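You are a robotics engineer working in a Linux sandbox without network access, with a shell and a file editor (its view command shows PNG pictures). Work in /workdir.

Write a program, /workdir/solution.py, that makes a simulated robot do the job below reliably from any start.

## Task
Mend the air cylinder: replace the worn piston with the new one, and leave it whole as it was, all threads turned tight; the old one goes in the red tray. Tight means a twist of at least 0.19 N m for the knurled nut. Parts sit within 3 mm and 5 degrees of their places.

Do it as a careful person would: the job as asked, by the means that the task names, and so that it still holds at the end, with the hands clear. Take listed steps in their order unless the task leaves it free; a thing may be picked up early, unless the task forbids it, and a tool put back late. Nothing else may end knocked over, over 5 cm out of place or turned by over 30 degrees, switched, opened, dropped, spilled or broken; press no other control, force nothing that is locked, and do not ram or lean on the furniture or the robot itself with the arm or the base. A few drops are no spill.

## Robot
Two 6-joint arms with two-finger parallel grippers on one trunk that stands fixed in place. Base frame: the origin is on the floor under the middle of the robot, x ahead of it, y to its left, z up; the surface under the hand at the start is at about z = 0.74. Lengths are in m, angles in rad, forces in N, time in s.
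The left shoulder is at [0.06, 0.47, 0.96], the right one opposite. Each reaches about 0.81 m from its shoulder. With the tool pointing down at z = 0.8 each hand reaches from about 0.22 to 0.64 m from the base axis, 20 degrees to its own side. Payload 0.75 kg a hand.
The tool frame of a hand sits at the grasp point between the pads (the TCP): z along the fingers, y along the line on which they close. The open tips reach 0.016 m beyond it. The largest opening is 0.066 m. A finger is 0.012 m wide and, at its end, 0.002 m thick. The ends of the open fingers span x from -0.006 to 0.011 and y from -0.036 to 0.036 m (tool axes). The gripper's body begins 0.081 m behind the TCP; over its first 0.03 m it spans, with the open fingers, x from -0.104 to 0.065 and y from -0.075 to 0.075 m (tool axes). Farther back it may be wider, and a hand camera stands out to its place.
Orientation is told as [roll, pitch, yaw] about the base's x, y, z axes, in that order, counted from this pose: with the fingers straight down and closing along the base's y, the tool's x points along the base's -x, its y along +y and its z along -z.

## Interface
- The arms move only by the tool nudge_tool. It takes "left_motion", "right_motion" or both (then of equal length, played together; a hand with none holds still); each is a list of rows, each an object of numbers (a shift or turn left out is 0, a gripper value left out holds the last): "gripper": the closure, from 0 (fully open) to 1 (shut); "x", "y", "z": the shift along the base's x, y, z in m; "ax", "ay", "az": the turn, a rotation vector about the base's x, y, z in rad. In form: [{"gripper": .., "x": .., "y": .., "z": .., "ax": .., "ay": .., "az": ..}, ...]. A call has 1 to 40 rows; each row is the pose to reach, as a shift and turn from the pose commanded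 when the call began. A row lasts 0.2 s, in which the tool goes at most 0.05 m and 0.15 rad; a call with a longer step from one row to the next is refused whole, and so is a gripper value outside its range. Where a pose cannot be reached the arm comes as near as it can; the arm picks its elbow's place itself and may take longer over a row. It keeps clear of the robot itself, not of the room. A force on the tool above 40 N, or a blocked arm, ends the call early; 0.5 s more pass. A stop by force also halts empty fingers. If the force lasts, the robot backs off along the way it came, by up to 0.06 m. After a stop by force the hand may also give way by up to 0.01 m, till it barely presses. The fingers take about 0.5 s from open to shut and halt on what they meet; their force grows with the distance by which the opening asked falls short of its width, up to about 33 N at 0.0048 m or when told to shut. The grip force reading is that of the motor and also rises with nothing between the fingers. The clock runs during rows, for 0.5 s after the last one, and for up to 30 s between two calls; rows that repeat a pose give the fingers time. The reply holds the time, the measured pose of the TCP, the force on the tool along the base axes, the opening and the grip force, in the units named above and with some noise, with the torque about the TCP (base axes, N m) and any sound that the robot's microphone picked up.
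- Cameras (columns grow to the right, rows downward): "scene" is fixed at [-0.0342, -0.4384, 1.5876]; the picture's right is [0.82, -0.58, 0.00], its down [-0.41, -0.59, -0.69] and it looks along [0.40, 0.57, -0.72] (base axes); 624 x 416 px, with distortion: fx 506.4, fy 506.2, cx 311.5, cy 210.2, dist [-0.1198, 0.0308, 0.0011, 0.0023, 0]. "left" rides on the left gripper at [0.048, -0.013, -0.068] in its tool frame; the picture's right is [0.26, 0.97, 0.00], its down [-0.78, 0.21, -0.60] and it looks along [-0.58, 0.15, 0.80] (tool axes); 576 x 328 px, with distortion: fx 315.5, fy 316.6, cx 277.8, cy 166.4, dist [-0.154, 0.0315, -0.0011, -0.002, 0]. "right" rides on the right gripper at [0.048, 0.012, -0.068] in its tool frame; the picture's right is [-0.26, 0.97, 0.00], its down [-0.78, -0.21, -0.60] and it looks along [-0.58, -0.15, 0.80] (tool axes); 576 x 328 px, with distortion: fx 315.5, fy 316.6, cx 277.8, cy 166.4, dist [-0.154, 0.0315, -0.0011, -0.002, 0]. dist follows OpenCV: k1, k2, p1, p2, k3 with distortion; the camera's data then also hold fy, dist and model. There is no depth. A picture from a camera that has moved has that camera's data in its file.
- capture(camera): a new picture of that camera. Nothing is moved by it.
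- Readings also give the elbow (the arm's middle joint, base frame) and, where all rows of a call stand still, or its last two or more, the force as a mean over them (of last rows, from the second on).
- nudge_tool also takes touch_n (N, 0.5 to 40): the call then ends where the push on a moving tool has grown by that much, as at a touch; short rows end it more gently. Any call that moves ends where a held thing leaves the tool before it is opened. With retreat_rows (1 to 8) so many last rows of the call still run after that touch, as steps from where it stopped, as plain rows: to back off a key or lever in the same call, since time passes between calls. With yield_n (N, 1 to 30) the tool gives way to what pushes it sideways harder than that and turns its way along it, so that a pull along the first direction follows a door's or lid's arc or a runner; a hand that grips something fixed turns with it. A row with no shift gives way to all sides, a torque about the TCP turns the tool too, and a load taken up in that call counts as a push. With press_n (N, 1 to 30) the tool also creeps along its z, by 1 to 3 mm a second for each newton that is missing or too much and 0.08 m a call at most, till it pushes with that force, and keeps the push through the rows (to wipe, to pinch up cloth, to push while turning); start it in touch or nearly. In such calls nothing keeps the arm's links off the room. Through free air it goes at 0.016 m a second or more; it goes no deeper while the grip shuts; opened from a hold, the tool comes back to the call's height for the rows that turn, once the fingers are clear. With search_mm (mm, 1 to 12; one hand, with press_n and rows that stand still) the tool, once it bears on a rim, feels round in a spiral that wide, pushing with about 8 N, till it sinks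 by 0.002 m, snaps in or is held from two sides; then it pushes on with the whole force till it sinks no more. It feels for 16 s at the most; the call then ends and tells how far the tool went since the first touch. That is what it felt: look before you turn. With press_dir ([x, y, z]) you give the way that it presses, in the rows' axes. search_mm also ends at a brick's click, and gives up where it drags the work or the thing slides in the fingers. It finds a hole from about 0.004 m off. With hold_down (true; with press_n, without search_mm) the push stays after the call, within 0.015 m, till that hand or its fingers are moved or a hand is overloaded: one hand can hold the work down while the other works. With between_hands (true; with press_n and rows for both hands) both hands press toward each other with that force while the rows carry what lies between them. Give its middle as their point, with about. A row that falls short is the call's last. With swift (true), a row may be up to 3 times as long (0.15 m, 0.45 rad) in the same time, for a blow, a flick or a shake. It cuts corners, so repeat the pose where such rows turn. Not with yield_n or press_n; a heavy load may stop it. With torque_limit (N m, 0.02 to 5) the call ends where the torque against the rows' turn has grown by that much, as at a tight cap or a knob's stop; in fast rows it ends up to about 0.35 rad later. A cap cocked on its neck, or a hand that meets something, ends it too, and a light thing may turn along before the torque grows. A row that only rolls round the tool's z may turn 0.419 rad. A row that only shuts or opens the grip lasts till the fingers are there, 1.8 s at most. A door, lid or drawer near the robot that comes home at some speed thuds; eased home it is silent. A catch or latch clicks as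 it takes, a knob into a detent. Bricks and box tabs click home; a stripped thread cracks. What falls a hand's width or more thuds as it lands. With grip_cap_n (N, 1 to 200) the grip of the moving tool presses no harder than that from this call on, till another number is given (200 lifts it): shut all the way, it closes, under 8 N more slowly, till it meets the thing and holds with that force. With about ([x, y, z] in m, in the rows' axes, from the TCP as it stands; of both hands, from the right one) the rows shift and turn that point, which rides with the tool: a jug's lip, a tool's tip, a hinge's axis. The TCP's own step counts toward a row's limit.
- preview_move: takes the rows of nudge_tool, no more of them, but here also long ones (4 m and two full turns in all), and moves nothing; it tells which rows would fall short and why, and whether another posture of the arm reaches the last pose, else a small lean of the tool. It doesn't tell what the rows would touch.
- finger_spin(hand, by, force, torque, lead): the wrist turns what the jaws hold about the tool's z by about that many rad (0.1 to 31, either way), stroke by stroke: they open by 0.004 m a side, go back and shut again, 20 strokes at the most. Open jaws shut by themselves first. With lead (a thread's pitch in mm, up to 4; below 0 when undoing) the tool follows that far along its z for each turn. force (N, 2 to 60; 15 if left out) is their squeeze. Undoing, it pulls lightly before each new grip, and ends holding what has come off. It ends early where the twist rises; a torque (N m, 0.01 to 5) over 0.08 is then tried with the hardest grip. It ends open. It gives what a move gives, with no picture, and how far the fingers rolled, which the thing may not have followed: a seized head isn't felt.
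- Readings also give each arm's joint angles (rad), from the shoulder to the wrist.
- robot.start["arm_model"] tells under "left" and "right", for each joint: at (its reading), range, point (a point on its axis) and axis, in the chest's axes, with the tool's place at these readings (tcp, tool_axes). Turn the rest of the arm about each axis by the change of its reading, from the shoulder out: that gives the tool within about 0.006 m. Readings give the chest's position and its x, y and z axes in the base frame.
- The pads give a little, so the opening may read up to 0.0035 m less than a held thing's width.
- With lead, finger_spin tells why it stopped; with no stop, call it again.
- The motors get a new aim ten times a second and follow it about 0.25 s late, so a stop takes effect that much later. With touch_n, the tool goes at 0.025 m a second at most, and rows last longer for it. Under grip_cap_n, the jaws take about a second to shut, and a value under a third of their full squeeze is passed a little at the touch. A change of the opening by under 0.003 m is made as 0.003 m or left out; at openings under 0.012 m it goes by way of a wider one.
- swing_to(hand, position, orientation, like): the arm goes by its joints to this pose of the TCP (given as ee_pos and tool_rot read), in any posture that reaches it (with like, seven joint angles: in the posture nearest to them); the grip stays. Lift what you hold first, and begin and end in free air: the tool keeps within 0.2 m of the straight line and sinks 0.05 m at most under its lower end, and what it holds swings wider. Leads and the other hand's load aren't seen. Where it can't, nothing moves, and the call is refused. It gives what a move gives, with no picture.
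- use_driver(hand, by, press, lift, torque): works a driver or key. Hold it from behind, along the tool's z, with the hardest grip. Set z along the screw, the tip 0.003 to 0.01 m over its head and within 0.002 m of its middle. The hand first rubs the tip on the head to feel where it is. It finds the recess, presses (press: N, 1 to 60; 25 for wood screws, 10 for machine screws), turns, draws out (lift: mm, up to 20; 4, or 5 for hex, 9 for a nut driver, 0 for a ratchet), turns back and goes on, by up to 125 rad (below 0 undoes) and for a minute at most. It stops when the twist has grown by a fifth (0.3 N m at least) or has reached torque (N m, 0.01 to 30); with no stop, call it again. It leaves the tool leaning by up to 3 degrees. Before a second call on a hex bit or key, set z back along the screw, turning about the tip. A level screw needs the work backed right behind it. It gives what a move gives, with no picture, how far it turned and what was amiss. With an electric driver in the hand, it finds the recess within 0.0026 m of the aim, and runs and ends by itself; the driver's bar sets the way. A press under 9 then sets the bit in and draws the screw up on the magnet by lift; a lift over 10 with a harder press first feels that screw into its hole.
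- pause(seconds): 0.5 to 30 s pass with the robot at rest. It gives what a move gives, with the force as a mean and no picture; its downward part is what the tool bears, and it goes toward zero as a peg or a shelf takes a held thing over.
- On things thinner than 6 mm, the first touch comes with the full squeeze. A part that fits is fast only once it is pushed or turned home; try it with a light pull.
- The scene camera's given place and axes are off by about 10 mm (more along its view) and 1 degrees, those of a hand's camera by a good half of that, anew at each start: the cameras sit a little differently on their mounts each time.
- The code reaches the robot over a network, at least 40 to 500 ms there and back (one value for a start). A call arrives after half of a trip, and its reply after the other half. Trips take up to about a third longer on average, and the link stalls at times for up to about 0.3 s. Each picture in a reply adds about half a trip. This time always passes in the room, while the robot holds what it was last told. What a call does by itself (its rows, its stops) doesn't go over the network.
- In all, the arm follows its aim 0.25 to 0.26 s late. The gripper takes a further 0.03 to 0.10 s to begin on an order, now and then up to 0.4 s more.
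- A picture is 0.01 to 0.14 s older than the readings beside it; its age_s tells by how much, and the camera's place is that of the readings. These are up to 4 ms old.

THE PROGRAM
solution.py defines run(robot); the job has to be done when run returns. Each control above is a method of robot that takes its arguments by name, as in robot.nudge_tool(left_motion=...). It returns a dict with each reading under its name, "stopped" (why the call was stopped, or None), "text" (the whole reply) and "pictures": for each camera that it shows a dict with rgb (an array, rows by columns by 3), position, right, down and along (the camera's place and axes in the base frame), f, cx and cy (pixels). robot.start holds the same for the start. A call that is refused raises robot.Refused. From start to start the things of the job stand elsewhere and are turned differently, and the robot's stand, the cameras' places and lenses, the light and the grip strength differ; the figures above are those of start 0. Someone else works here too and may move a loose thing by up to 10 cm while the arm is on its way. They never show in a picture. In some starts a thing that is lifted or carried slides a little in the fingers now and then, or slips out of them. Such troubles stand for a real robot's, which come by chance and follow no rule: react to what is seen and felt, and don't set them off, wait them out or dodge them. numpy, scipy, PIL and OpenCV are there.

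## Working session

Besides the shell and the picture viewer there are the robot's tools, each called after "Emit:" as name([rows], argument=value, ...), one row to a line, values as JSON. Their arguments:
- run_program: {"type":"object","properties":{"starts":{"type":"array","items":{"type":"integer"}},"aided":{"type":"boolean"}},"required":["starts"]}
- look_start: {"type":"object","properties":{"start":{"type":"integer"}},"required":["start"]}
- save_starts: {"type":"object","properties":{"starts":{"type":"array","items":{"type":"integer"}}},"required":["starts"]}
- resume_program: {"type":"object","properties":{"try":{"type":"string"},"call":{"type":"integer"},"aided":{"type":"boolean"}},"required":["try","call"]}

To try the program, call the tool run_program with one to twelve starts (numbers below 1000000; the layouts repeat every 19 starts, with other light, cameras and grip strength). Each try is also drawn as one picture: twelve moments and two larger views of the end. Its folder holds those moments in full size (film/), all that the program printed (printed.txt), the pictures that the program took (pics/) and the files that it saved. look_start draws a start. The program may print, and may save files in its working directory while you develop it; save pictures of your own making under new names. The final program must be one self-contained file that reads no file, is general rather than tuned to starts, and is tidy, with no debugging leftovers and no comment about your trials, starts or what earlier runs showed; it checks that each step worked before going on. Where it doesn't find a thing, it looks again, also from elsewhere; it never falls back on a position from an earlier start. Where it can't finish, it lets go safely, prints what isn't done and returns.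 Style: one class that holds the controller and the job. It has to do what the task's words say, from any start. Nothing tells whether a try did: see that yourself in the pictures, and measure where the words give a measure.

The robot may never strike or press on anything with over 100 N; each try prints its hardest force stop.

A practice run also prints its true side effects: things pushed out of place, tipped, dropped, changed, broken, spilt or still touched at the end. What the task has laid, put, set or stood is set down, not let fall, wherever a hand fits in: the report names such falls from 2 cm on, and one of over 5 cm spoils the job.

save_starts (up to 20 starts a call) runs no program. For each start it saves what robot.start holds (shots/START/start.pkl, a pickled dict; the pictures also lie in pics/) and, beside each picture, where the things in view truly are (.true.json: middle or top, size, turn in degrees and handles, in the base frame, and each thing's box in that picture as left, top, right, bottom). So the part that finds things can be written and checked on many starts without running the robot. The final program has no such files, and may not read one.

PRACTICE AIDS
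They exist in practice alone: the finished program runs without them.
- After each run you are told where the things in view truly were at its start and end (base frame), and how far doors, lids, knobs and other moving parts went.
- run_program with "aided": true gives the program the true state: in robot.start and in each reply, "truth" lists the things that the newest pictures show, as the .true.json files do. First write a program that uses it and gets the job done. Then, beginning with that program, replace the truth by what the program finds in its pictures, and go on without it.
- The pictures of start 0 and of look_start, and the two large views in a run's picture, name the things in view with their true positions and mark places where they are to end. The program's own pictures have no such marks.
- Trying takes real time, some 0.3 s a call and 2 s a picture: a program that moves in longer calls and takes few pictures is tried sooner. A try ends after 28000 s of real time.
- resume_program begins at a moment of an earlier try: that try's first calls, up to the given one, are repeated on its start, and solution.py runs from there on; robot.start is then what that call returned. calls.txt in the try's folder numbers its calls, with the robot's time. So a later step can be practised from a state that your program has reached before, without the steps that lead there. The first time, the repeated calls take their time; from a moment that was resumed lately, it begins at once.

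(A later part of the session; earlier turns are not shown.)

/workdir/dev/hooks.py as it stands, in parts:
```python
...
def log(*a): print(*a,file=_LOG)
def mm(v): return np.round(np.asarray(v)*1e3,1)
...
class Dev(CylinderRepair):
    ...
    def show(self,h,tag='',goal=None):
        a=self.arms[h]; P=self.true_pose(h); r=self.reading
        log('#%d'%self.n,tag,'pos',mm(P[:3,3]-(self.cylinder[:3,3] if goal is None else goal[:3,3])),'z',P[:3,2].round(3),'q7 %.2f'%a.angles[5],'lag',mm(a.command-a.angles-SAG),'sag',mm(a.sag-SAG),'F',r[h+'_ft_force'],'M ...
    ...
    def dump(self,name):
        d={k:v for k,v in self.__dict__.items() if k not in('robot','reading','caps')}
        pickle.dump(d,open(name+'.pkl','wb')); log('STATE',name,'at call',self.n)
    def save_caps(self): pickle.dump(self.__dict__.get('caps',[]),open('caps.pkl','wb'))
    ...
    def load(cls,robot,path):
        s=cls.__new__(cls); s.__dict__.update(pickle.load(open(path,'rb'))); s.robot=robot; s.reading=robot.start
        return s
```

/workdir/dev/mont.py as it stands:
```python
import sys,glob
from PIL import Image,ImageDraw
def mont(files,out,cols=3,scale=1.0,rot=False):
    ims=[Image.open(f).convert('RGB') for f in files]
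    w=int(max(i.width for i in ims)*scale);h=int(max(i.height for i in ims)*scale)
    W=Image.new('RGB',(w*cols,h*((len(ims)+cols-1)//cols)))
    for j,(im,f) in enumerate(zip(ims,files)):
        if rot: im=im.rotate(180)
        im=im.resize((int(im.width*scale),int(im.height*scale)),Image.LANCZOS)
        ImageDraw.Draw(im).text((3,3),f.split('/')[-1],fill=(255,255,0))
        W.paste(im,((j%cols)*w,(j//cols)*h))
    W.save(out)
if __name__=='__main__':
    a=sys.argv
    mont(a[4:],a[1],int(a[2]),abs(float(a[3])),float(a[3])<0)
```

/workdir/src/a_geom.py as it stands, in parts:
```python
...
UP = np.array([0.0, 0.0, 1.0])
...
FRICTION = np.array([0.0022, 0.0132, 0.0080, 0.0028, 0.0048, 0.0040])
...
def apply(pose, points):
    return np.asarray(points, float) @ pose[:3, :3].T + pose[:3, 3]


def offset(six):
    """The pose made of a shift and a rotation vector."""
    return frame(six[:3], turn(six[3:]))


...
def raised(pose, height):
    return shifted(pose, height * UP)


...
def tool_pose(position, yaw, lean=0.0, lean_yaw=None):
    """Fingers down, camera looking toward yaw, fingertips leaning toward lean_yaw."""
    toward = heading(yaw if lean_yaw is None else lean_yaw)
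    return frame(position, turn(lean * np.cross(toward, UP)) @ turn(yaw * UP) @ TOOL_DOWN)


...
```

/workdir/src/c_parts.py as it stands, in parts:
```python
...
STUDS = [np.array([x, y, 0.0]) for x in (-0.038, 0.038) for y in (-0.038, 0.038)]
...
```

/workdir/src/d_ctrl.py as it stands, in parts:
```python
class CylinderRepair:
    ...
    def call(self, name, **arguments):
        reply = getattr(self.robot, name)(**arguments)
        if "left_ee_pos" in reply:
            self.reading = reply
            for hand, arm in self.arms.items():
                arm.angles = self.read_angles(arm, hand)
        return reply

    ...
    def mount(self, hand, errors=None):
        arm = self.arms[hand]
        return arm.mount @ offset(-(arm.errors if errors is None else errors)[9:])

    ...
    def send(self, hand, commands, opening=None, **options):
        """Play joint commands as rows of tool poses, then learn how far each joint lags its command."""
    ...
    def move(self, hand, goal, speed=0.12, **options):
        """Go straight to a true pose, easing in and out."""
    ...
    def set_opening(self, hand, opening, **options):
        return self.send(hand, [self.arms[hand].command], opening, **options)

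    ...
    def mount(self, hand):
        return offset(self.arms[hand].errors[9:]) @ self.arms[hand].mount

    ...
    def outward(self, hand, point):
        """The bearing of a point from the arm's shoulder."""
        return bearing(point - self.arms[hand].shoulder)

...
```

```bash
cd /workdir && cat src/d_ctrl.py dev/hooks.py dev/e3.py; ls runs/004_start0 runs/004_start0/pics; cat runs/004_start0/calls.txt
```

```text
class CylinderRepair:
    """Controls both arms and does the job."""

    def __init__(self, robot):
        self.robot = robot
        self.reading = robot.start
        self.arms = {hand: self.make_arm(hand) for hand in HANDS}
        for hand in HANDS:
            self.arms[hand].command = self.arms[hand].angles + SAG
        self.cylinder = None
        self.fitted = Record(nuts=set(range(4)), head=True, piston=True)

    # ------------------------------------------------------------------------------ arm state

    def make_arm(self, hand):
        model, chest = self.robot.start["arm_model"][hand], np.array(self.robot.start["chest position"])
        axes = np.array(model["axis"])[JOINTS]
        arm = Record(axes=axes / np.linalg.norm(axes, axis=1)[:, None], points=np.array(model["point"])[JOINTS] + chest,
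                     zero=np.array(model["at"])[JOINTS], limits=np.array(model["range"])[JOINTS].T,
                     tool=frame(model["tcp"] + chest, Rotation.from_matrix(np.array(model["tool_axes"]).T).as_matrix()),
                     errors=np.zeros(15), covariance=None, sightings=[], mount=None, belief=None, sag=SAG.copy())
        arm.shoulder = arm.points[1]
        arm.angles = self.read_angles(arm, hand)
        return arm

    def read_pose(self, hand):
        axes = Rotation.from_euler("xyz", self.reading[hand + "_tool_rot"]).as_matrix() @ TOOL_DOWN
        return frame(self.reading[hand + "_ee_pos"], axes)

    def read_angles(self, arm, hand):
        """Joint angles refined by the tool's pose, which reads more finely."""
        angles, pose = np.array(self.reading[hand + "_joint angles"])[JOINTS], self.read_pose(hand)
        now, jacobian = forward(arm, angles)
        weighted = jacobian.T * np.array([1e-4] * 3 + [1e-3] * 3) ** -2.0
        return angles + np.linalg.solve(weighted @ jacobian + np.eye(6) * 1e-3 ** -2, weighted @ pose_error(pose, now))

    def call(self, name, **arguments):
        reply = getattr(self.robot, name)(**arguments)
        if "left_ee_pos" in reply:
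            self.reading = reply
            for hand, arm in self.arms.items():
                arm.angles = self.read_angles(arm, hand)
        return reply

    def true_pose(self, hand, angles=None, errors=None):
        """Where the tool truly is: the readings, corrected by the joints' and the base's errors."""
        arm = self.arms[hand]
        errors = arm.errors if errors is None else errors
        return shifted(forward(arm, (arm.angles if angles is None else angles) + errors[:6])[0], errors[6:9])

    def mount(self, hand, errors=None):
        arm = self.arms[hand]
        return arm.mount @ offset(-(arm.errors if errors is None else errors)[9:])

    def solve(self, hand, goal, near=None):
        """The joint readings at which the tool truly has this pose, or None if there are none."""
        arm = self.arms[hand]
        near = arm.angles if near is None else near
        angles, error = backward(arm, shifted(goal, -arm.errors[6:9]), near + arm.errors[:6])
        return angles - arm.errors[:6] if error < 1e-4 else None

    def opening(self, hand):
        return self.reading[hand + "_opening"]

    # ------------------------------------------------------------------------------ motion

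    def send(self, hand, commands, opening=None, **options):
        """Play joint commands as rows of tool poses, then learn how far each joint lags its command."""
        arm = self.arms[hand]
        origin, before = forward(arm, arm.command)[0], arm.angles
        rows = [dict(zip(("x", "y", "z", "ax", "ay", "az"), map(float, pose_error(forward(arm, command)[0], origin))))
                for command in commands]
        if opening is not None:
            rows[0]["gripper"] = float(np.clip(1 - opening / FULL_OPENING, 0, 1))
        reply = self.call("nudge_tool", **{hand + "_motion": rows}, **options)
        arm.command = commands[-1]
        return reply

    def learn_sag(self, hand, sense, gain):
        arm = self.arms[hand]
        lag = arm.command - arm.angles - arm.sag
        arm.sag += gain * np.where(sense != 0, lag - sense * FRICTION, lag - np.clip(lag, -FRICTION, FRICTION))

    def follow(self, hand, poses, opening=None, learn=True, **options):
        """Lead the tool through these true poses, one row each, pushing every joint through its friction."""
        arm = self.arms[hand]
        angles, lead, commands = arm.angles, np.clip(arm.command - arm.angles - arm.sag, -FRICTION, FRICTION), []
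        sense = np.zeros(6)
        for pose in poses:
            following = self.solve(hand, pose, angles)
            if following is None:
                raise RuntimeError("a pose is out of the %s arm's reach" % hand)
            lead = np.clip(lead + (following - angles) * FRICTION / 0.0008, -FRICTION, FRICTION)
            sense = np.where(np.abs(lead) >= FRICTION, np.sign(lead), 0)
            angles = following
            commands.append(angles + arm.sag + lead)
        for first in range(0, len(commands), 40):
            reply = self.send(hand, commands[first:first + 40], opening, **options)
            if reply["stopped"]:
                break
        if learn and not reply["stopped"]:
            self.learn_sag(hand, sense, 0.4)
        return reply

    def move(self, hand, goal, speed=0.12, **options):
        """Go straight to a true pose, easing in and out."""
        start = self.true_pose(hand)
        way = pose_error(goal, start)
        count = int(1.4 * max(norm(way[:3]) / (0.2 * speed), norm(way[3:]) / 0.085)) + 1
        share = np.arange(1, count + 1) / count
        share = 0.2 * share + 0.8 * share * share * (3 - 2 * share)
        return self.follow(hand, [between(start, goal, s) for s in share], **options)

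    def settle(self, hand, goal, tolerance=0.0006, point=(0, 0, 0), tries=6):
        """Creep onto a pose until a point of the tool lies within the tolerance of its place."""
        arm, point = self.arms[hand], np.asarray(point, float)
        for attempt in range(tries + 1):
            here = self.true_pose(hand)
            error = pose_error(goal @ frame(point), here @ frame(point))
            if attempt == tries or (norm(error[:2]) < tolerance and abs(error[2]) < 2.5 * tolerance and norm(error[3:]) < 0.02):
                break
            jacobian = forward(arm, arm.angles + arm.errors[:6])[1]
            jacobian[:3] += np.cross(jacobian[3:].T, here[:3, :3] @ point).T
            weighted = jacobian.T * np.array([0.0002, 0.0002, 0.0005, 0.006, 0.006, 0.006]) ** -2.0
            effort = np.diag(np.array([0.02, 0.006, 0.008, 0.02, 0.02, 0.05]) ** -2.0)
            step = np.linalg.solve(weighted @ jacobian + effort, weighted @ error)
            sense = np.where(np.abs(step) > 0.0007, np.sign(step), 0)
            command = np.where(sense != 0, arm.angles + step + arm.sag + sense * FRICTION, arm.command)
            self.send(hand, [(arm.command + command) / 2, command])
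            self.learn_sag(hand, sense, 0.7)
        return norm(error[:2])

    def set_opening(self, hand, opening, **options):
        return self.send(hand, [self.arms[hand].command], opening, **options)

    # ------------------------------------------------------------------------------ calibration

    def calibrate_camera(self, hand, picture):
        """Find the camera's place on the hand from the open fingers in its picture."""
        arm, view = self.arms[hand], make_view(picture)
        nominal, fingers = inverse(view.pose) @ self.read_pose(hand), finger_edges(self.opening(hand))

        def edges_at(pose):
            return fingers[in_view(view, project(view, apply(pose, fingers[:, :3])))]

        guesses = slide_edges(view, edges_at, [raised(nominal, z) for z in np.arange(-0.024, 0.025, 0.003)], 60, 4)
        fit = max((fit_edges(view, edges_at, guess, [0.01] * 3 + [0.008] * 3, (10, 7, 5, 3, 2, 2), nominal)
                   for guess in guesses), key=lambda fit: fit.score)
        arm.mount = inverse(fit.pose)
        arm.belief = np.diag(np.array([0.03, 0.004, 0.004, 0.06, 0.06, 0.04, 0.012, 0.012, 0.005] + [0.01] * 6) ** -2.0)
        arm.belief[9:, 9:] += fit.information
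        arm.covariance = np.linalg.inv(arm.belief)
        return fit.score > 0.75

    def camera_pose(self, hand, angles=None, errors=None):
        arm = self.arms[hand]
        errors = arm.errors if errors is None else errors
        return self.true_pose(hand, angles, errors) @ offset(errors[9:]) @ arm.mount

    def mount(self, hand):
        return offset(self.arms[hand].errors[9:]) @ self.arms[hand].mount

    def look(self, hand):
        """A picture from a hand, with the camera's true pose and the fingers masked."""
        view = make_view(self.call("capture", camera=hand)["pictures"][hand])
        view.told, view.pose, view.hand, view.angles = view.pose, self.camera_pose(hand), hand, self.arms[hand].angles
        mask_fingers(view, self.mount(hand), self.opening(hand))
        return view

    def sensitivity(self, hand, angles, thing):
        """How a thing seems displaced, in its own frame, for each of the arm's errors."""
        errors = self.arms[hand].errors
        base = inverse(thing) @ self.camera_pose(hand, angles)
        return np.stack([offset_of(base @ inverse(self.camera_pose(hand, angles, errors + 1e-5 * unit)) @ thing) / 1e-5
                         for unit in np.eye(len(errors))], 1)

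    def recalibrate(self, hand):
        """Fit the arm's errors to all its sightings of the cylinder."""
        arm = self.arms[hand]
        for _ in range(2 if len(arm.sightings) < 4 else 1):
            total, pull = arm.belief.copy(), -arm.belief @ arm.errors
            for seen in arm.sightings:
                miss = offset_of(inverse(self.cylinder) @ self.camera_pose(hand, seen.angles) @ seen.pose)
                if seen.jacobian is None or len(arm.sightings) < 5:
                    seen.jacobian = self.sensitivity(hand, seen.angles, self.cylinder)
                total += seen.jacobian.T @ seen.weight @ seen.jacobian
                pull += seen.jacobian.T @ seen.weight @ miss
            arm.covariance = np.linalg.inv(total)
            arm.errors = arm.errors + arm.covariance @ pull

    def cylinder_shapes(self):
        shapes = BASE + BARREL + (HEAD if self.fitted.head else [])
        shapes += ROD_END if self.fitted.piston else []
        for index in self.fitted.nuts:
            shapes += nut_shapes(*STUDS[index])
        return shapes

    def sight_cylinder(self, view, others=(), search=False):
        """Fit the cylinder in a hand's picture and improve that arm's calibration by it."""
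        hand, arm, shapes = view.hand, self.arms[view.hand], self.cylinder_shapes()
        expected = inverse(view.pose) @ self.cylinder
        jacobian = self.sensitivity(hand, view.angles, self.cylinder)
        noise = np.diag(np.array([0.0003] * 3 + [0.0012] * 3) ** 2)
        spread = 4 * jacobian @ arm.covariance @ jacobian.T + 25 * noise
        covers = [(other, inverse(view.pose) @ pose) for other, pose in others]

        def edges_at(pose):
            return visible_edges(view, shapes, pose, covers)

        guesses, windows = [expected], (5, 3, 2, 2)
        if search:
            trials = [shifted(expected @ frame(axes=turn(yaw * UP)), expected[:3, 3] * scale)
                      for yaw in (-0.07, 0, 0.07) for scale in (-0.06, 0, 0.06)]
            guesses, windows = slide_edges(view, edges_at, trials, 70), (10, 8, 6, 4, 3, 2, 2)
        fit = max((fit_edges(view, edges_at, guess, spread, windows, expected) for guess in guesses), key=lambda fit: fit.score)
        fit.miss = offset_of(inverse(expected) @ fit.pose)
        if fit.score > 0.45:
            weight = fit.information @ np.linalg.inv(np.eye(6) + noise @ fit.information)
            arm.sightings.append(Record(angles=view.angles, pose=fit.pose, weight=weight, jacobian=None))
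            self.recalibrate(hand)
            view.pose = self.camera_pose(hand, view.angles)
        return fit

    def outward(self, hand, point):
        """The bearing of a point from the arm's shoulder."""
        return bearing(point - self.arms[hand].shoulder)

    def least_lean(self, hand, point, stretch=0.59):
        """How far the fingers must lean outward for the wrist to stay this near the shoulder."""
        arm = self.arms[hand]
        away = point - arm.errors[6:9] - arm.shoulder
        for lean in np.arange(0, 1.3, 0.005):
            if np.hypot(norm(away[:2]) - WRIST * np.sin(lean), away[2] + WRIST * np.cos(lean)) < stretch:
                return float(lean)
        return np.inf

    def view_pose(self, hand, point, distance, swing=0.0, lean=0.0):
        """A tool pose from which the camera sees the point clear of the fingers."""
        out = self.outward(hand, point)
        for extra in np.arange(0, 1.0, 0.02):
            pose = tool_pose(point, out + swing, lean + extra, out)
            pose = pose @ frame((0.2 * distance + 0.008, 0, -distance))
            if self.least_lean(hand, pose[:3, 3], 0.58) <= lean + extra:
                break
        return pose

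    def calibrate_arm(self, hand):
        top = self.cylinder[:3, 3]
        for number, (distance, swing, lean) in enumerate(((0.13, 0, 0.1), (0.11, 0.9, 0), (0.12, 0, 0.3), (0.11, -0.9, 0))):
            self.move(hand, self.view_pose(hand, top, distance, swing, lean))
            self.sight_cylinder(self.look(hand), search=number < 3)

import pickle, time, os
np.set_printoptions(precision=4,suppress=True,linewidth=220)
_LOG=open('dev.log','w',buffering=1)
def log(*a): print(*a,file=_LOG)
def mm(v): return np.round(np.asarray(v)*1e3,1)
def overlay(view,items,name,sc=2):
    im=cv2.resize((255*(view.image.clip(0,255)/255.)**.75).astype(np.uint8),None,fx=sc,fy=sc,interpolation=cv2.INTER_CUBIC)
    for (shapes,pose),col in zip(items,((0,255,0),(255,0,255),(0,255,255),(255,255,0))*3):
        e=visible_edges(view,shapes,pose,[i for i in items if i[0] is not shapes])
        for p in project(view,apply(pose,e[:,:3])): cv2.circle(im,tuple(np.round((p+.5)*sc-.5).astype(int).tolist()),1,col,-1)
    cv2.imwrite(name,im[...,::-1])
class Dev(CylinderRepair):
    n=0
    truth=None
    def call(self,name,**k):
        rep=super().call(name,**k); self.n+=1
        if rep.get('truth'): self.truth=rep['truth']
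        if name=='capture':
            self.__dict__.setdefault('caps',[]).append(dict(n=self.n,hand=k['camera'],truth=rep.get('truth'),pic=rep['pictures'][k['camera']],
               pose=self.camera_pose(k['camera']) if k['camera'] in HANDS else None,tool=self.true_pose(k['camera']) if k['camera'] in HANDS else None,
               opening=self.opening(k['camera']) if k['camera'] in HANDS else None))
        extra=[l for l in rep['text'].split('\n') if not l.startswith(('clock','left_','right_','chest','left joints','right joints','taken'))]
        opts={a:b for a,b in k.items() if 'motion' not in a}
        if extra or (opts and name!='capture'): log(' #%d t=%s'%(self.n,rep.get('clock')),name,opts,'|',' / '.join(extra))
        return rep
    def show(self,h,tag='',goal=None):
        a=self.arms[h]; P=self.true_pose(h); r=self.reading
        log('#%d'%self.n,tag,'pos',mm(P[:3,3]-(self.cylinder[:3,3] if goal is None else goal[:3,3])),'z',P[:3,2].round(3),'q7 %.2f'%a.angles[5],'lag',mm(a.command-a.angles-SAG),'sag',mm(a.sag-SAG),'F',r[h+'_ft_force'],'M',r[h+'_ft_torque'],'open',r[h+'_opening'],r[h+'_finger_force'])
    def tr(self,name): return [(t['centre'],t['yaw'],t['tilt']) for t in self.truth if t['name']==name and 'centre' in t]
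    def sight_cylinder(self,view,others=(),search=False):
        f=super().sight_cylinder(view,others,search)
        log('#%d'%self.n,'sight',view.hand,'%.2f'%f.score,f.count,mm(f.miss),'err',mm(self.arms[view.hand].errors))
        return f
    def dump(self,name):
        d={k:v for k,v in self.__dict__.items() if k not in('robot','reading','caps')}
        pickle.dump(d,open(name+'.pkl','wb')); log('STATE',name,'at call',self.n)
    def save_caps(self): pickle.dump(self.__dict__.get('caps',[]),open('caps.pkl','wb'))
    @classmethod
    def load(cls,robot,path):
        s=cls.__new__(cls); s.__dict__.update(pickle.load(open(path,'rb'))); s.robot=robot; s.reading=robot.start
        return s
def run(robot):
    j=Dev(robot); j.truth=robot.start['truth']
    try: go(j,robot)
    finally: j.save_caps()
def go(j,robot):
    c=j.tr('cylinder head')[0][0]; j.cylinder=frame((c[0],c[1],TABLE+HEAD_TOP))
    for h in HANDS: j.calibrate_camera(h,robot.start['pictures'][h])
    j.move('left',tool_pose((0.3,0.33,1.05),-0.5))
    h='right'
    j.calibrate_arm(h)
    nut=apply(j.cylinder,STUDS[0]); out=j.outward(h,nut)
    g=tool_pose(nut+0.019*UP,out)
    j.move(h,raised(g,0.05),opening=0.04); j.show(h,'above',raised(g,.05))
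    for k in range(5):
        j.settle(h,raised(g,0.05),0.0001,tries=1); j.show(h,'settle',raised(g,.05))
    j.sight_cylinder(j.look(h))
    j.move(h,g,0.05); j.show(h,'down',g)
    for k in range(4):
        j.settle(h,g,0.0001,tries=1); j.show(h,'settle',g)
    j.sight_cylinder(j.look(h))
    j.dump('s1')
    for k in range(6):
        r=j.call('finger_spin',hand=h,by=-12.0,force=15,lead=-1.25,torque=0.5)
        j.show(h,'spun',g); j.look(h); log(j.tr('knurled nut'))
        if j.opening(h)<0.027: break
    j.dump('s2')
runs/004_start0:
calls.txt
caps.pkl
dev.log
film
film.png
pics
printed.txt
s1.pkl
s2.pkl
solution.py

runs/004_start0/pics:
000_left.json
000_left.png
000_right.json
000_right.png
000_scene.json
000_scene.png
004_right.json
004_right.png
007_right.json
007_right.png
010_right.json
010_right.png
013_right.json
013_right.png
021_right.json
021_right.png
028_right.json
028_right.png
031_right.json
031_right.png
034_right.json
034_right.png
037_right.json
037_right.png
040_right.json
040_right.png
043_right.json
043_right.png
045_right.json
045_right.png
1 4.9 s nudge_tool
2 9.2 s nudge_tool
3 9.3 s capture
4 18.6 s nudge_tool
5 18.7 s capture
6 24.5 s nudge_tool
7 24.6 s capture
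8 30.8 s nudge_tool
9 30.9 s capture
10 35.2 s nudge_tool
11 36.2 s nudge_tool
12 37.4 s nudge_tool
13 38.4 s nudge_tool
14 39.5 s nudge_tool
15 40.5 s nudge_tool
16 40.6 s capture
17 42.9 s nudge_tool
18 43.9 s nudge_tool
19 45.1 s nudge_tool
20 46.1 s nudge_tool
21 47.2 s nudge_tool
22 47.3 s capture
23 112.3 s finger_spin
24 112.5 s capture
25 186.6 s finger_spin
26 186.7 s capture
27 267.8 s finger_spin
28 267.9 s capture
29 330.7 s finger_spin
30 330.9 s capture
31 381.8 s finger_spin
32 381.9 s capture
33 386.8 s finger_spin
34 387.0 s capture
```

```bash
cd /workdir && cat runs/004_start0/dev.log | cut -c1-420; python dev/mont.py /tmp/m.png 3 -1 runs/004_start0/pics/0{21,28,31,34,37,40,43,45}_right.png
```

```text
#3 sight right 0.85 506 [  1.6   0.2  -2.4  -2.4 -11.4 -22.1] err [  1.2  -0.6  -0.4  13.1   4.6 -22.9   3.8  -1.8   2.2   0.   -0.   -0.   -0.3   0.1  -0.3]
#5 sight right 0.84 397 [-0.1  0.5  0.9  5.6  1.5  5.1] err [ -0.1   1.3  -0.7   8.    2.  -17.9   2.   -1.4   2.6   0.   -0.1  -0.1  -4.8   1.3  -3.1]
#7 sight right 0.80 408 [ 0.6 -0.   0.2  0.2  0.9 -1. ] err [  0.    0.3   0.6   6.5   1.4 -17.    1.7  -1.    2.4   0.1  -0.1  -0.1  -5.8   1.5  -3.8]
#9 sight right 0.85 407 [-0.  -0.  -0.3  1.   4.1  1.3] err [  2.6  -0.3   0.8   4.7   2.1 -13.2   2.5  -1.3   2.2   0.1  -0.1  -0.2  -6.6   0.8  -4.4]
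#10 above pos [ 0.   0.  -1.4] z [ 0.004 -0.005 -1.   ] q7 0.02 lag [ -5.1 -18.3   7.7   6.1  -4.6  -9.8] sag [-1.5 -3.  -0.9  3.1  0.4 -2.2] F [1.8, 2.5, -0.4] M [-0.01, -0.02, -0.05] open 0.04 0.0
#11 settle pos [-1.  -1.  -1.6] z [-0.003 -0.006 -1.   ] q7 0.02 lag [ -4.6 -17.2   4.4   5.9   4.2  -5.7] sag [-2.2 -3.7 -0.9  3.1 -0.3 -1.9] F [2.0, 3.6, -0.3] M [0.05, -0.05, 0.0] open 0.04 0.1
#12 settle pos [0.5 1.9 2. ] z [ 0.004  0.006 -1.   ] q7 0.02 lag [ -5.6 -16.7  -2.1   5.9  -5.3  -3.8] sag [-3.  -3.6  3.9  3.1 -0.5 -1.9] F [-0.4, 1.2, -1.7] M [-0.02, -0.03, -0.01] open 0.04 0.0
#13 settle pos [ 0.5 -1.2 -1. ] z [-0.003 -0.007 -1.   ] q7 0.02 lag [-3.3  7.3 12.1  5.6  0.7  1.2] sag [-1.6 -5.2  4.   3.1 -3.  -2.5] F [0.0, 0.4, 1.4] M [0.06, 0.0, 0.01] open 0.04 0.1
#14 settle pos [ 0.3 -1.3 -2.4] z [-0.002 -0.005 -1.   ] q7 0.01 lag [  2.3 -19.8   6.    5.5  -3.5   1.4] sag [-0.5 -6.2  4.   3.1 -0.   3.1] F [1.9, 3.7, -0.2] M [-0.02, 0.03, 0.03] open 0.04 0.0
#15 settle pos [ 0.5 -0.7  0. ] z [-0.003 -0.004 -1.   ] q7 0.02 lag [  3.7 -21.4  -0.4   4.1  -1.8   6.2] sag [ 0.9 -7.6  6.6  3.1 -4.6  2.4] F [0.0, -0.1, -1.8] M [0.05, -0.06, 0.02] open 0.04 0.1
#16 sight right 0.79 450 [-0.1 -0.3  0.1 -1.3  2.2  0.8] err [  2.2  -1.    0.1   4.5   3.2 -13.4   2.3  -1.1   1.6   0.1  -0.1  -0.2  -6.5   0.6  -4.3]
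#17 down pos [-1.   0.3 -0.8] z [ 0.002  0.002 -1.   ] q7 0.03 lag [ 0.5  6.4 10.   2.2 -3.4 -6.1] sag [-0.1 -7.3  4.7  3.1 -2.2  0.6] F [0.1, 0.6, 1.4] M [-0.05, 0.04, -0.03] open 0.04 0.0
#18 settle pos [-1.3  0.  -1.2] z [ 0.002 -0.003 -1.   ] q7 0.02 lag [-5.8  4.6 -4.1  4.5  2.3 -3.4] sag [-2.6 -7.3  4.1  3.1 -2.4  0.6] F [-1.7, -2.5, -0.9] M [0.08, -0.02, -0.01] open 0.04 0.1
#19 settle pos [0.8 1.2 1.8] z [ 0.003  0.    -1.   ] q7 0.02 lag [ -5.3 -22.    5.4   8.3  -4.7  -2.3] sag [-2.9 -8.3 10.6  4.8 -7.4  0.6] F [0.4, 0.1, -1.1] M [0.07, -0.03, 0.0] open 0.04 0.1
#20 settle pos [-0.3 -0.3 -0.8] z [ 0.001  0.003 -1.   ] q7 0.02 lag [ -4.7 -18.9   8.8   7.    0.1   2.5] sag [-2.9 -8.3  3.8  4.3  1.2 -0.8] F [1.7, 3.5, -1.1] M [-0.11, 0.03, 0.0] open 0.04 0.0
#21 settle pos [-0.9 -0.9 -0.8] z [-0.001 -0.    -1.   ] q7 0.02 lag [ -4.8 -18.9  -7.8   6.    5.9  -8. ] sag [-2.9 -8.3  1.3  4.3  1.1 -3. ] F [-0.2, 0.8, -0.7] M [-0.05, -0.02, -0.02] open 0.04 0.0
#22 sight right 0.68 330 [ 0.4 -0.5  0.3 -2.9  0.2  0.3] err [ -0.2  -1.7  -1.2   4.6   4.4 -15.7   1.1  -0.6   0.8   0.1  -0.1  -0.2  -6.6   0.5  -4.5]
STATE s1 at call 22
 #23 t=112.3 finger_spin {'hand': 'right', 'by': -12.0, 'force': 15, 'lead': -1.25, 'torque': 0.5} | fingers rolled: -5.76 / strokes: 3
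#23 spun pos [-1.7 -0.7 -1.7] z [ 0.006  0.011 -1.   ] q7 -2.52 lag [  -7.   -10.6  -25.2    8.1   28.7 2532.1] sag [-2.9 -8.3  1.3  4.3  1.1 -3. ] F [0.3, 0.0, -0.9] M [0.07, -0.08, 0.0] open 0.066 0.0
[([0.288, 0.028, 0.846], -90.0, 0), ([0.364, 0.028, 0.846], -90.0, 0), ([0.288, -0.048, 0.848], -138.0, 0), ([0.364, -0.048, 0.846], -90.0, 0)]
 #25 t=186.6 finger_spin {'hand': 'right', 'by': -12.0, 'force': 15, 'lead': -1.25, 'torque': 0.5} | fingers rolled: -4.485 / strokes: 4
#25 spun pos [ 3.5  1.9 -2.2] z [ 0.012  0.006 -1.   ] q7 -2.69 lag [  -3.2  -26.6    1.4   16.4   17.  2701.1] sag [-2.9 -8.3  1.3  4.3  1.1 -3. ] F [0.1, 2.0, 0.8] M [-0.07, 0.05, -0.01] open 0.0658 0.1
[([0.288, 0.028, 0.846], -90.0, 0), ([0.364, 0.028, 0.846], -90.0, 0), ([0.288, -0.048, 0.849], 143.0, 0), ([0.364, -0.048, 0.846], -90.0, 0)]
 #27 t=267.8 finger_spin {'hand': 'right', 'by': -12.0, 'force': 15, 'lead': -1.25, 'torque': 0.5} | fingers rolled: -6.301 / strokes: 3
#27 spun pos [-0.2  0.2  0.6] z [ 0.009  0.009 -1.   ] q7 -2.60 lag [  -6.7  -12.   -14.1   12.4   18.8 2611.8] sag [-2.9 -8.3  1.3  4.3  1.1 -3. ] F [0.1, -0.3, 0.2] M [-0.01, -0.07, 0.0] open 0.0658 0.1
[([0.288, 0.028, 0.846], -90.0, 0), ([0.364, 0.028, 0.846], -90.0, 0), ([0.288, -0.048, 0.85], 137.0, 0), ([0.364, -0.048, 0.846], -90.0, 0)]
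 #29 t=330.7 finger_spin {'hand': 'right', 'by': -12.0, 'force': 15, 'lead': -1.25, 'torque': 0.5} | fingers rolled: -12.008 / strokes: 5
#29 spun pos [2.1 0.1 0.3] z [ 0.007  0.011 -1.   ] q7 -2.02 lag [  -1.3  -14.8  -10.3    9.3   18.7 2032.1] sag [-2.9 -8.3  1.3  4.3  1.1 -3. ] F [0.7, 1.5, 0.0] M [-0.04, 0.04, -0.01] open 0.0375 0.1
[([0.288, 0.028, 0.846], -90.0, 0), ([0.364, 0.028, 0.846], -90.0, 0), ([0.288, -0.048, 0.852], 103.0, 0), ([0.364, -0.048, 0.846], -90.0, 0)]
 #31 t=381.8 finger_spin {'hand': 'right', 'by': -12.0, 'force': 15, 'lead': -1.25, 'torque': 0.5} | stopped: the force on the tool changed by as much as was asked; the commanded pose is now the measured one / fingers rolled: -3.84 / strokes: 2
#31 spun pos [ 12.3 -13.4  22.4] z [-0.001 -0.038 -0.999] q7 -1.81 lag [  24.     7.5   30.8   27.5  -91.3 1827.1] sag [-2.9 -8.3  1.3  4.3  1.1 -3. ] F [-2.2, -4.3, 3.9] M [0.31, -0.18, 0.04] open 0.0651 0.1
[([0.288, 0.028, 0.846], -90.0, 0), ([0.364, 0.028, 0.846], -90.0, 0), ([0.288, -0.048, 0.853], -38.0, 0), ([0.364, -0.048, 0.846], -90.0, 0)]
 #33 t=386.8 finger_spin {'hand': 'right', 'by': -12.0, 'force': 15, 'lead': -1.25, 'torque': 0.5} | fingers rolled: 0.0 / strokes: 0 / stopped: the jaws are shut, and hold nothing
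#33 spun pos [ 12.8 -11.6  22.4] z [ 0.003 -0.028 -1.   ] q7 -1.82 lag [  23.7    8.3   29.6   25.7  -80.7 1828.3] sag [-2.9 -8.3  1.3  4.3  1.1 -3. ] F [1.3, 0.0, 0.7] M [-0.04, 0.01, 0.0] open 0.0 26.0
[([0.288, 0.028, 0.846], -90.0, 0), ([0.364, 0.028, 0.846], -90.0, 0), ([0.288, -0.048, 0.853], -38.0, 0), ([0.364, -0.048, 0.846], -90.0, 0)]
STATE s2 at call 34
```

View /tmp/m.png

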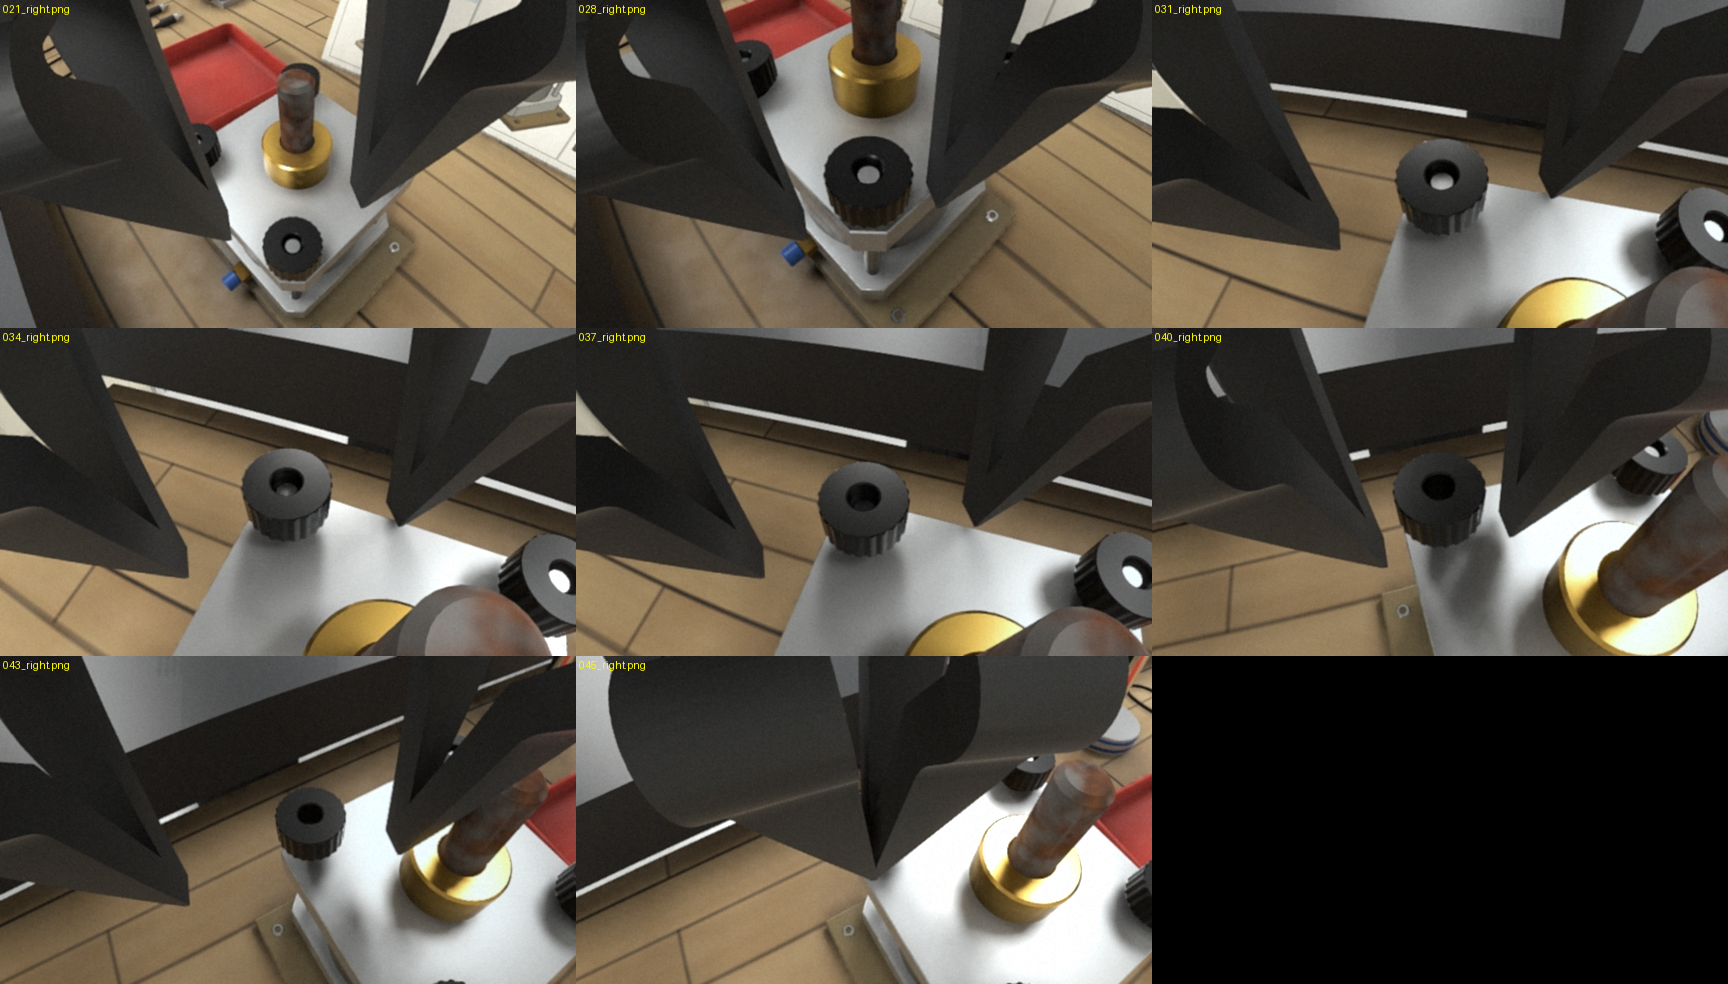

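View /workdir/runs/004_start0/film.png

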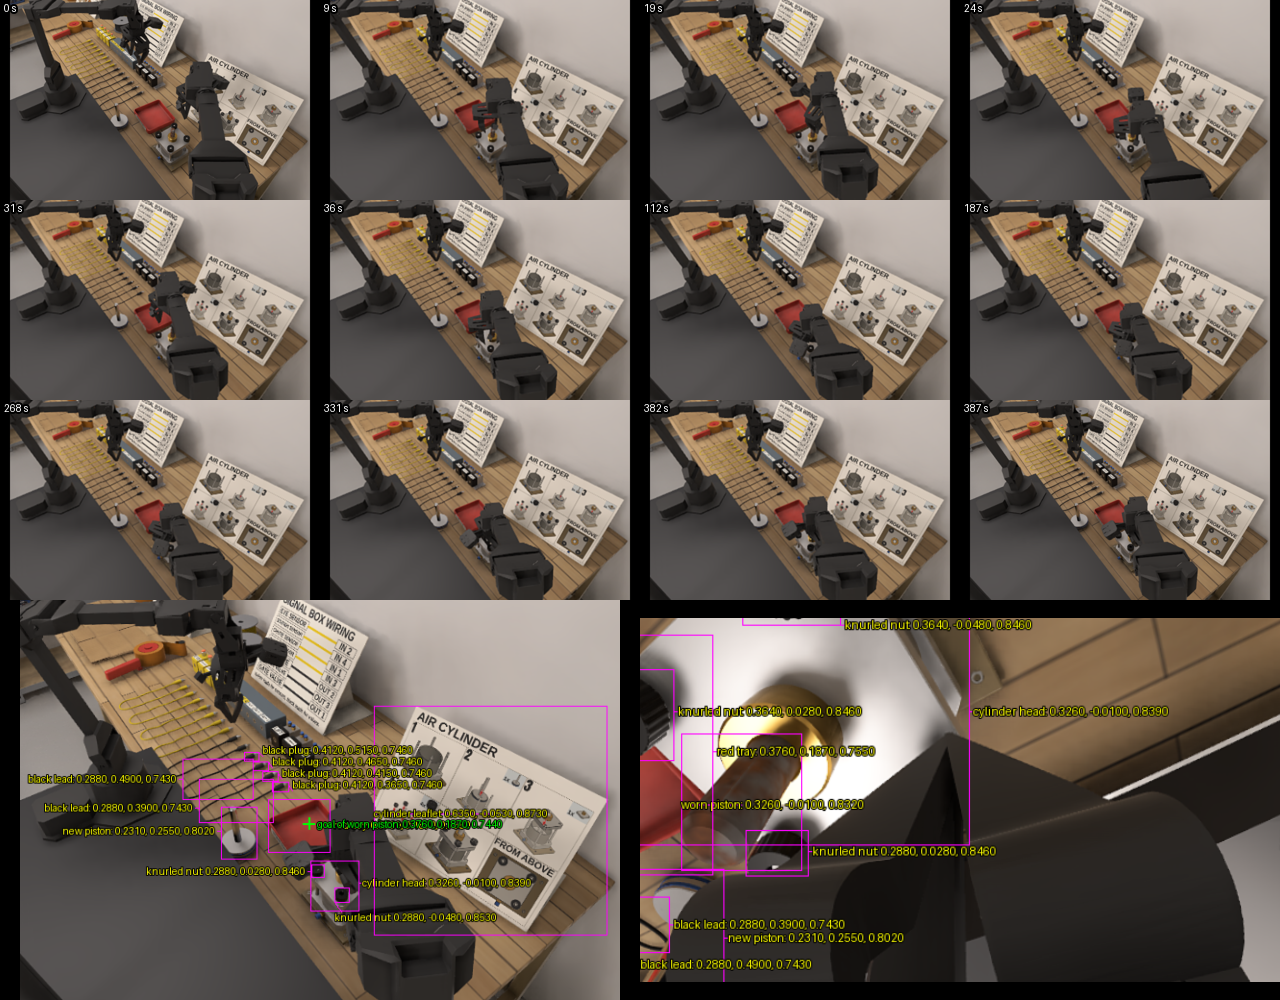

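```bash
cd /workdir && python - <<'E'
import re
s=open('src/d_ctrl.py').read()
old='''    def mount(self, hand, errors=None):
        arm = self.arms[hand]
        return arm.mount @ offset(-(arm.errors if errors is None else errors)[9:])

'''
s=s.replace(old,'')
open('src/d_ctrl.py','w').write(s)
E
cat dev/build.sh
cat > dev/e4.py <<'E'
def run(robot):
    j=Dev.load(robot,'/workdir/runs/004_start0/s1.pkl')
    try: go(j,robot)
    finally: j.save_caps()
def go(j,robot):
    h='right'; a=j.arms[h]
    nut=apply(j.cylinder,STUDS[0]); out=j.outward(h,nut)
    g=tool_pose(nut+0.019*UP,out)
    j.move(h,raised(g,0.05)); j.show(h,'above',raised(g,.05))
    q0=a.angles.copy(); c0=q0+a.sag; rec=[]
    amp=FRICTION+0.008
    seq=list(np.linspace(0,1,11))+[1,1]+list(np.linspace(1,-1,21))+[-1,-1]+list(np.linspace(-1,1,21))+list(np.linspace(1,0,6))
    for s in seq:
        j.send(h,[c0+s*amp]); rec.append((s*amp,a.angles-q0,j.reading['right_ft_force'],j.reading['right_ft_torque']))
        log('ramp %5.2f'%s,mm(s*amp),mm(a.angles-q0),j.reading['right_ft_force'],j.reading['right_ft_torque'])
    for k in range(3):
        j.call('pause',seconds=3); log('pause',mm(a.angles-q0))
    pickle.dump(rec,open('ramp.pkl','wb'))
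    j.move(h,raised(g,0.05)); j.move(h,g,0.05); j.show(h,'down',g)
    for op in (0.032,0.038,0.044,0.05):
        j.set_opening(h,op)
        c=a.command.copy()
        for sgn in (1,):
            for q7 in list(np.arange(0.5,2.7,0.2)):
                d=c.copy(); d[5]=sgn*q7
                n=int(abs(d[5]-a.command[5])/0.3)+1
                j.send(h,[a.command+(d-a.command)*(i+1)/n for i in range(n)]); j.show(h,'op %.3f q %.1f'%(op,q7),g)
            j.set_opening(h,0.032)
            n=9; j.send(h,[a.command+(c-a.command)*(i+1)/n for i in range(n)])
E
dev/build.sh dev/e4.py
```

```text
#!/bin/bash
cd /workdir; cat src/*.py dev/hooks.py "$@" > solution.py; python3 -m py_compile solution.py
```

Emit:
resume_program(try="004_start0", call=22, aided=true)

```text
start 0: the program ran to its end; ended at 174 s after 125 calls; force stops 0; side effects: cy head is still touched; picture: runs/005_start0/film.png
truly, at the start (base frame, m): new piston middle [0.231, 0.255, 0.802], turned -117.0 degrees; cylinder head middle [0.326, -0.01, 0.839], turned -90.0 degrees; knurled nut middle [0.288, 0.028, 0.846], turned -90.0 degrees; knurled nut middle [0.364, 0.028, 0.846], turned -90.0 degrees; knurled nut middle [0.288, -0.048, 0.846], turned -90.0 degrees; knurled nut middle [0.364, -0.048, 0.846], turned -90.0 degrees; worn piston middle [0.326, -0.01, 0.832], turned -90.0 degrees; red tray top [0.376, 0.187, 0.744], turned -95.0 degrees; red tray middle [0.376, 0.187, 0.755], turned -95.0 degrees; cylinder leaflet middle [0.635, -0.053, 0.873], turned -79.0 degrees; black plug middle [0.412, 0.365, 0.746], turned -90.0 degrees; black lead middle [0.288, 0.39, 0.743]; black plug middle [0.412, 0.415, 0.746], turned -90.0 degrees; black plug middle [0.412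, 0.465, 0.746], turned -90.0 degrees; black lead middle [0.288, 0.49, 0.743]; black plug middle [0.412, 0.515, 0.746], turned -90.0 degrees
truly, at the end (base frame, m): new piston middle [0.231, 0.255, 0.802], turned -117.0 degrees; cylinder head middle [0.326, -0.01, 0.839], turned -90.0 degrees; knurled nut middle [0.288, 0.028, 0.846], turned -90.0 degrees; knurled nut middle [0.364, 0.028, 0.846], turned -90.0 degrees; knurled nut middle [0.288, -0.048, 0.846], turned -90.0 degrees; knurled nut middle [0.364, -0.048, 0.846], turned -90.0 degrees; worn piston middle [0.326, -0.01, 0.832], turned -90.0 degrees; red tray top [0.376, 0.187, 0.744], turned -95.0 degrees; red tray middle [0.376, 0.187, 0.755], turned -95.0 degrees; black lead middle [0.288, 0.39, 0.743]; black plug middle [0.412, 0.365, 0.746], turned -90.0 degrees; black plug middle [0.412, 0.415, 0.746], turned -90.0 degrees; cylinder leaflet middle [0.635, -0.053, 0.873], turned -79.0 degrees; black lead middle [0.288, 0.49, 0.743]; black plug middle [0.412, 0.465, 0.746], turned -90.0 degrees; black plug middle [0.412, 0.515, 0.746], turned -90.0 degrees
```

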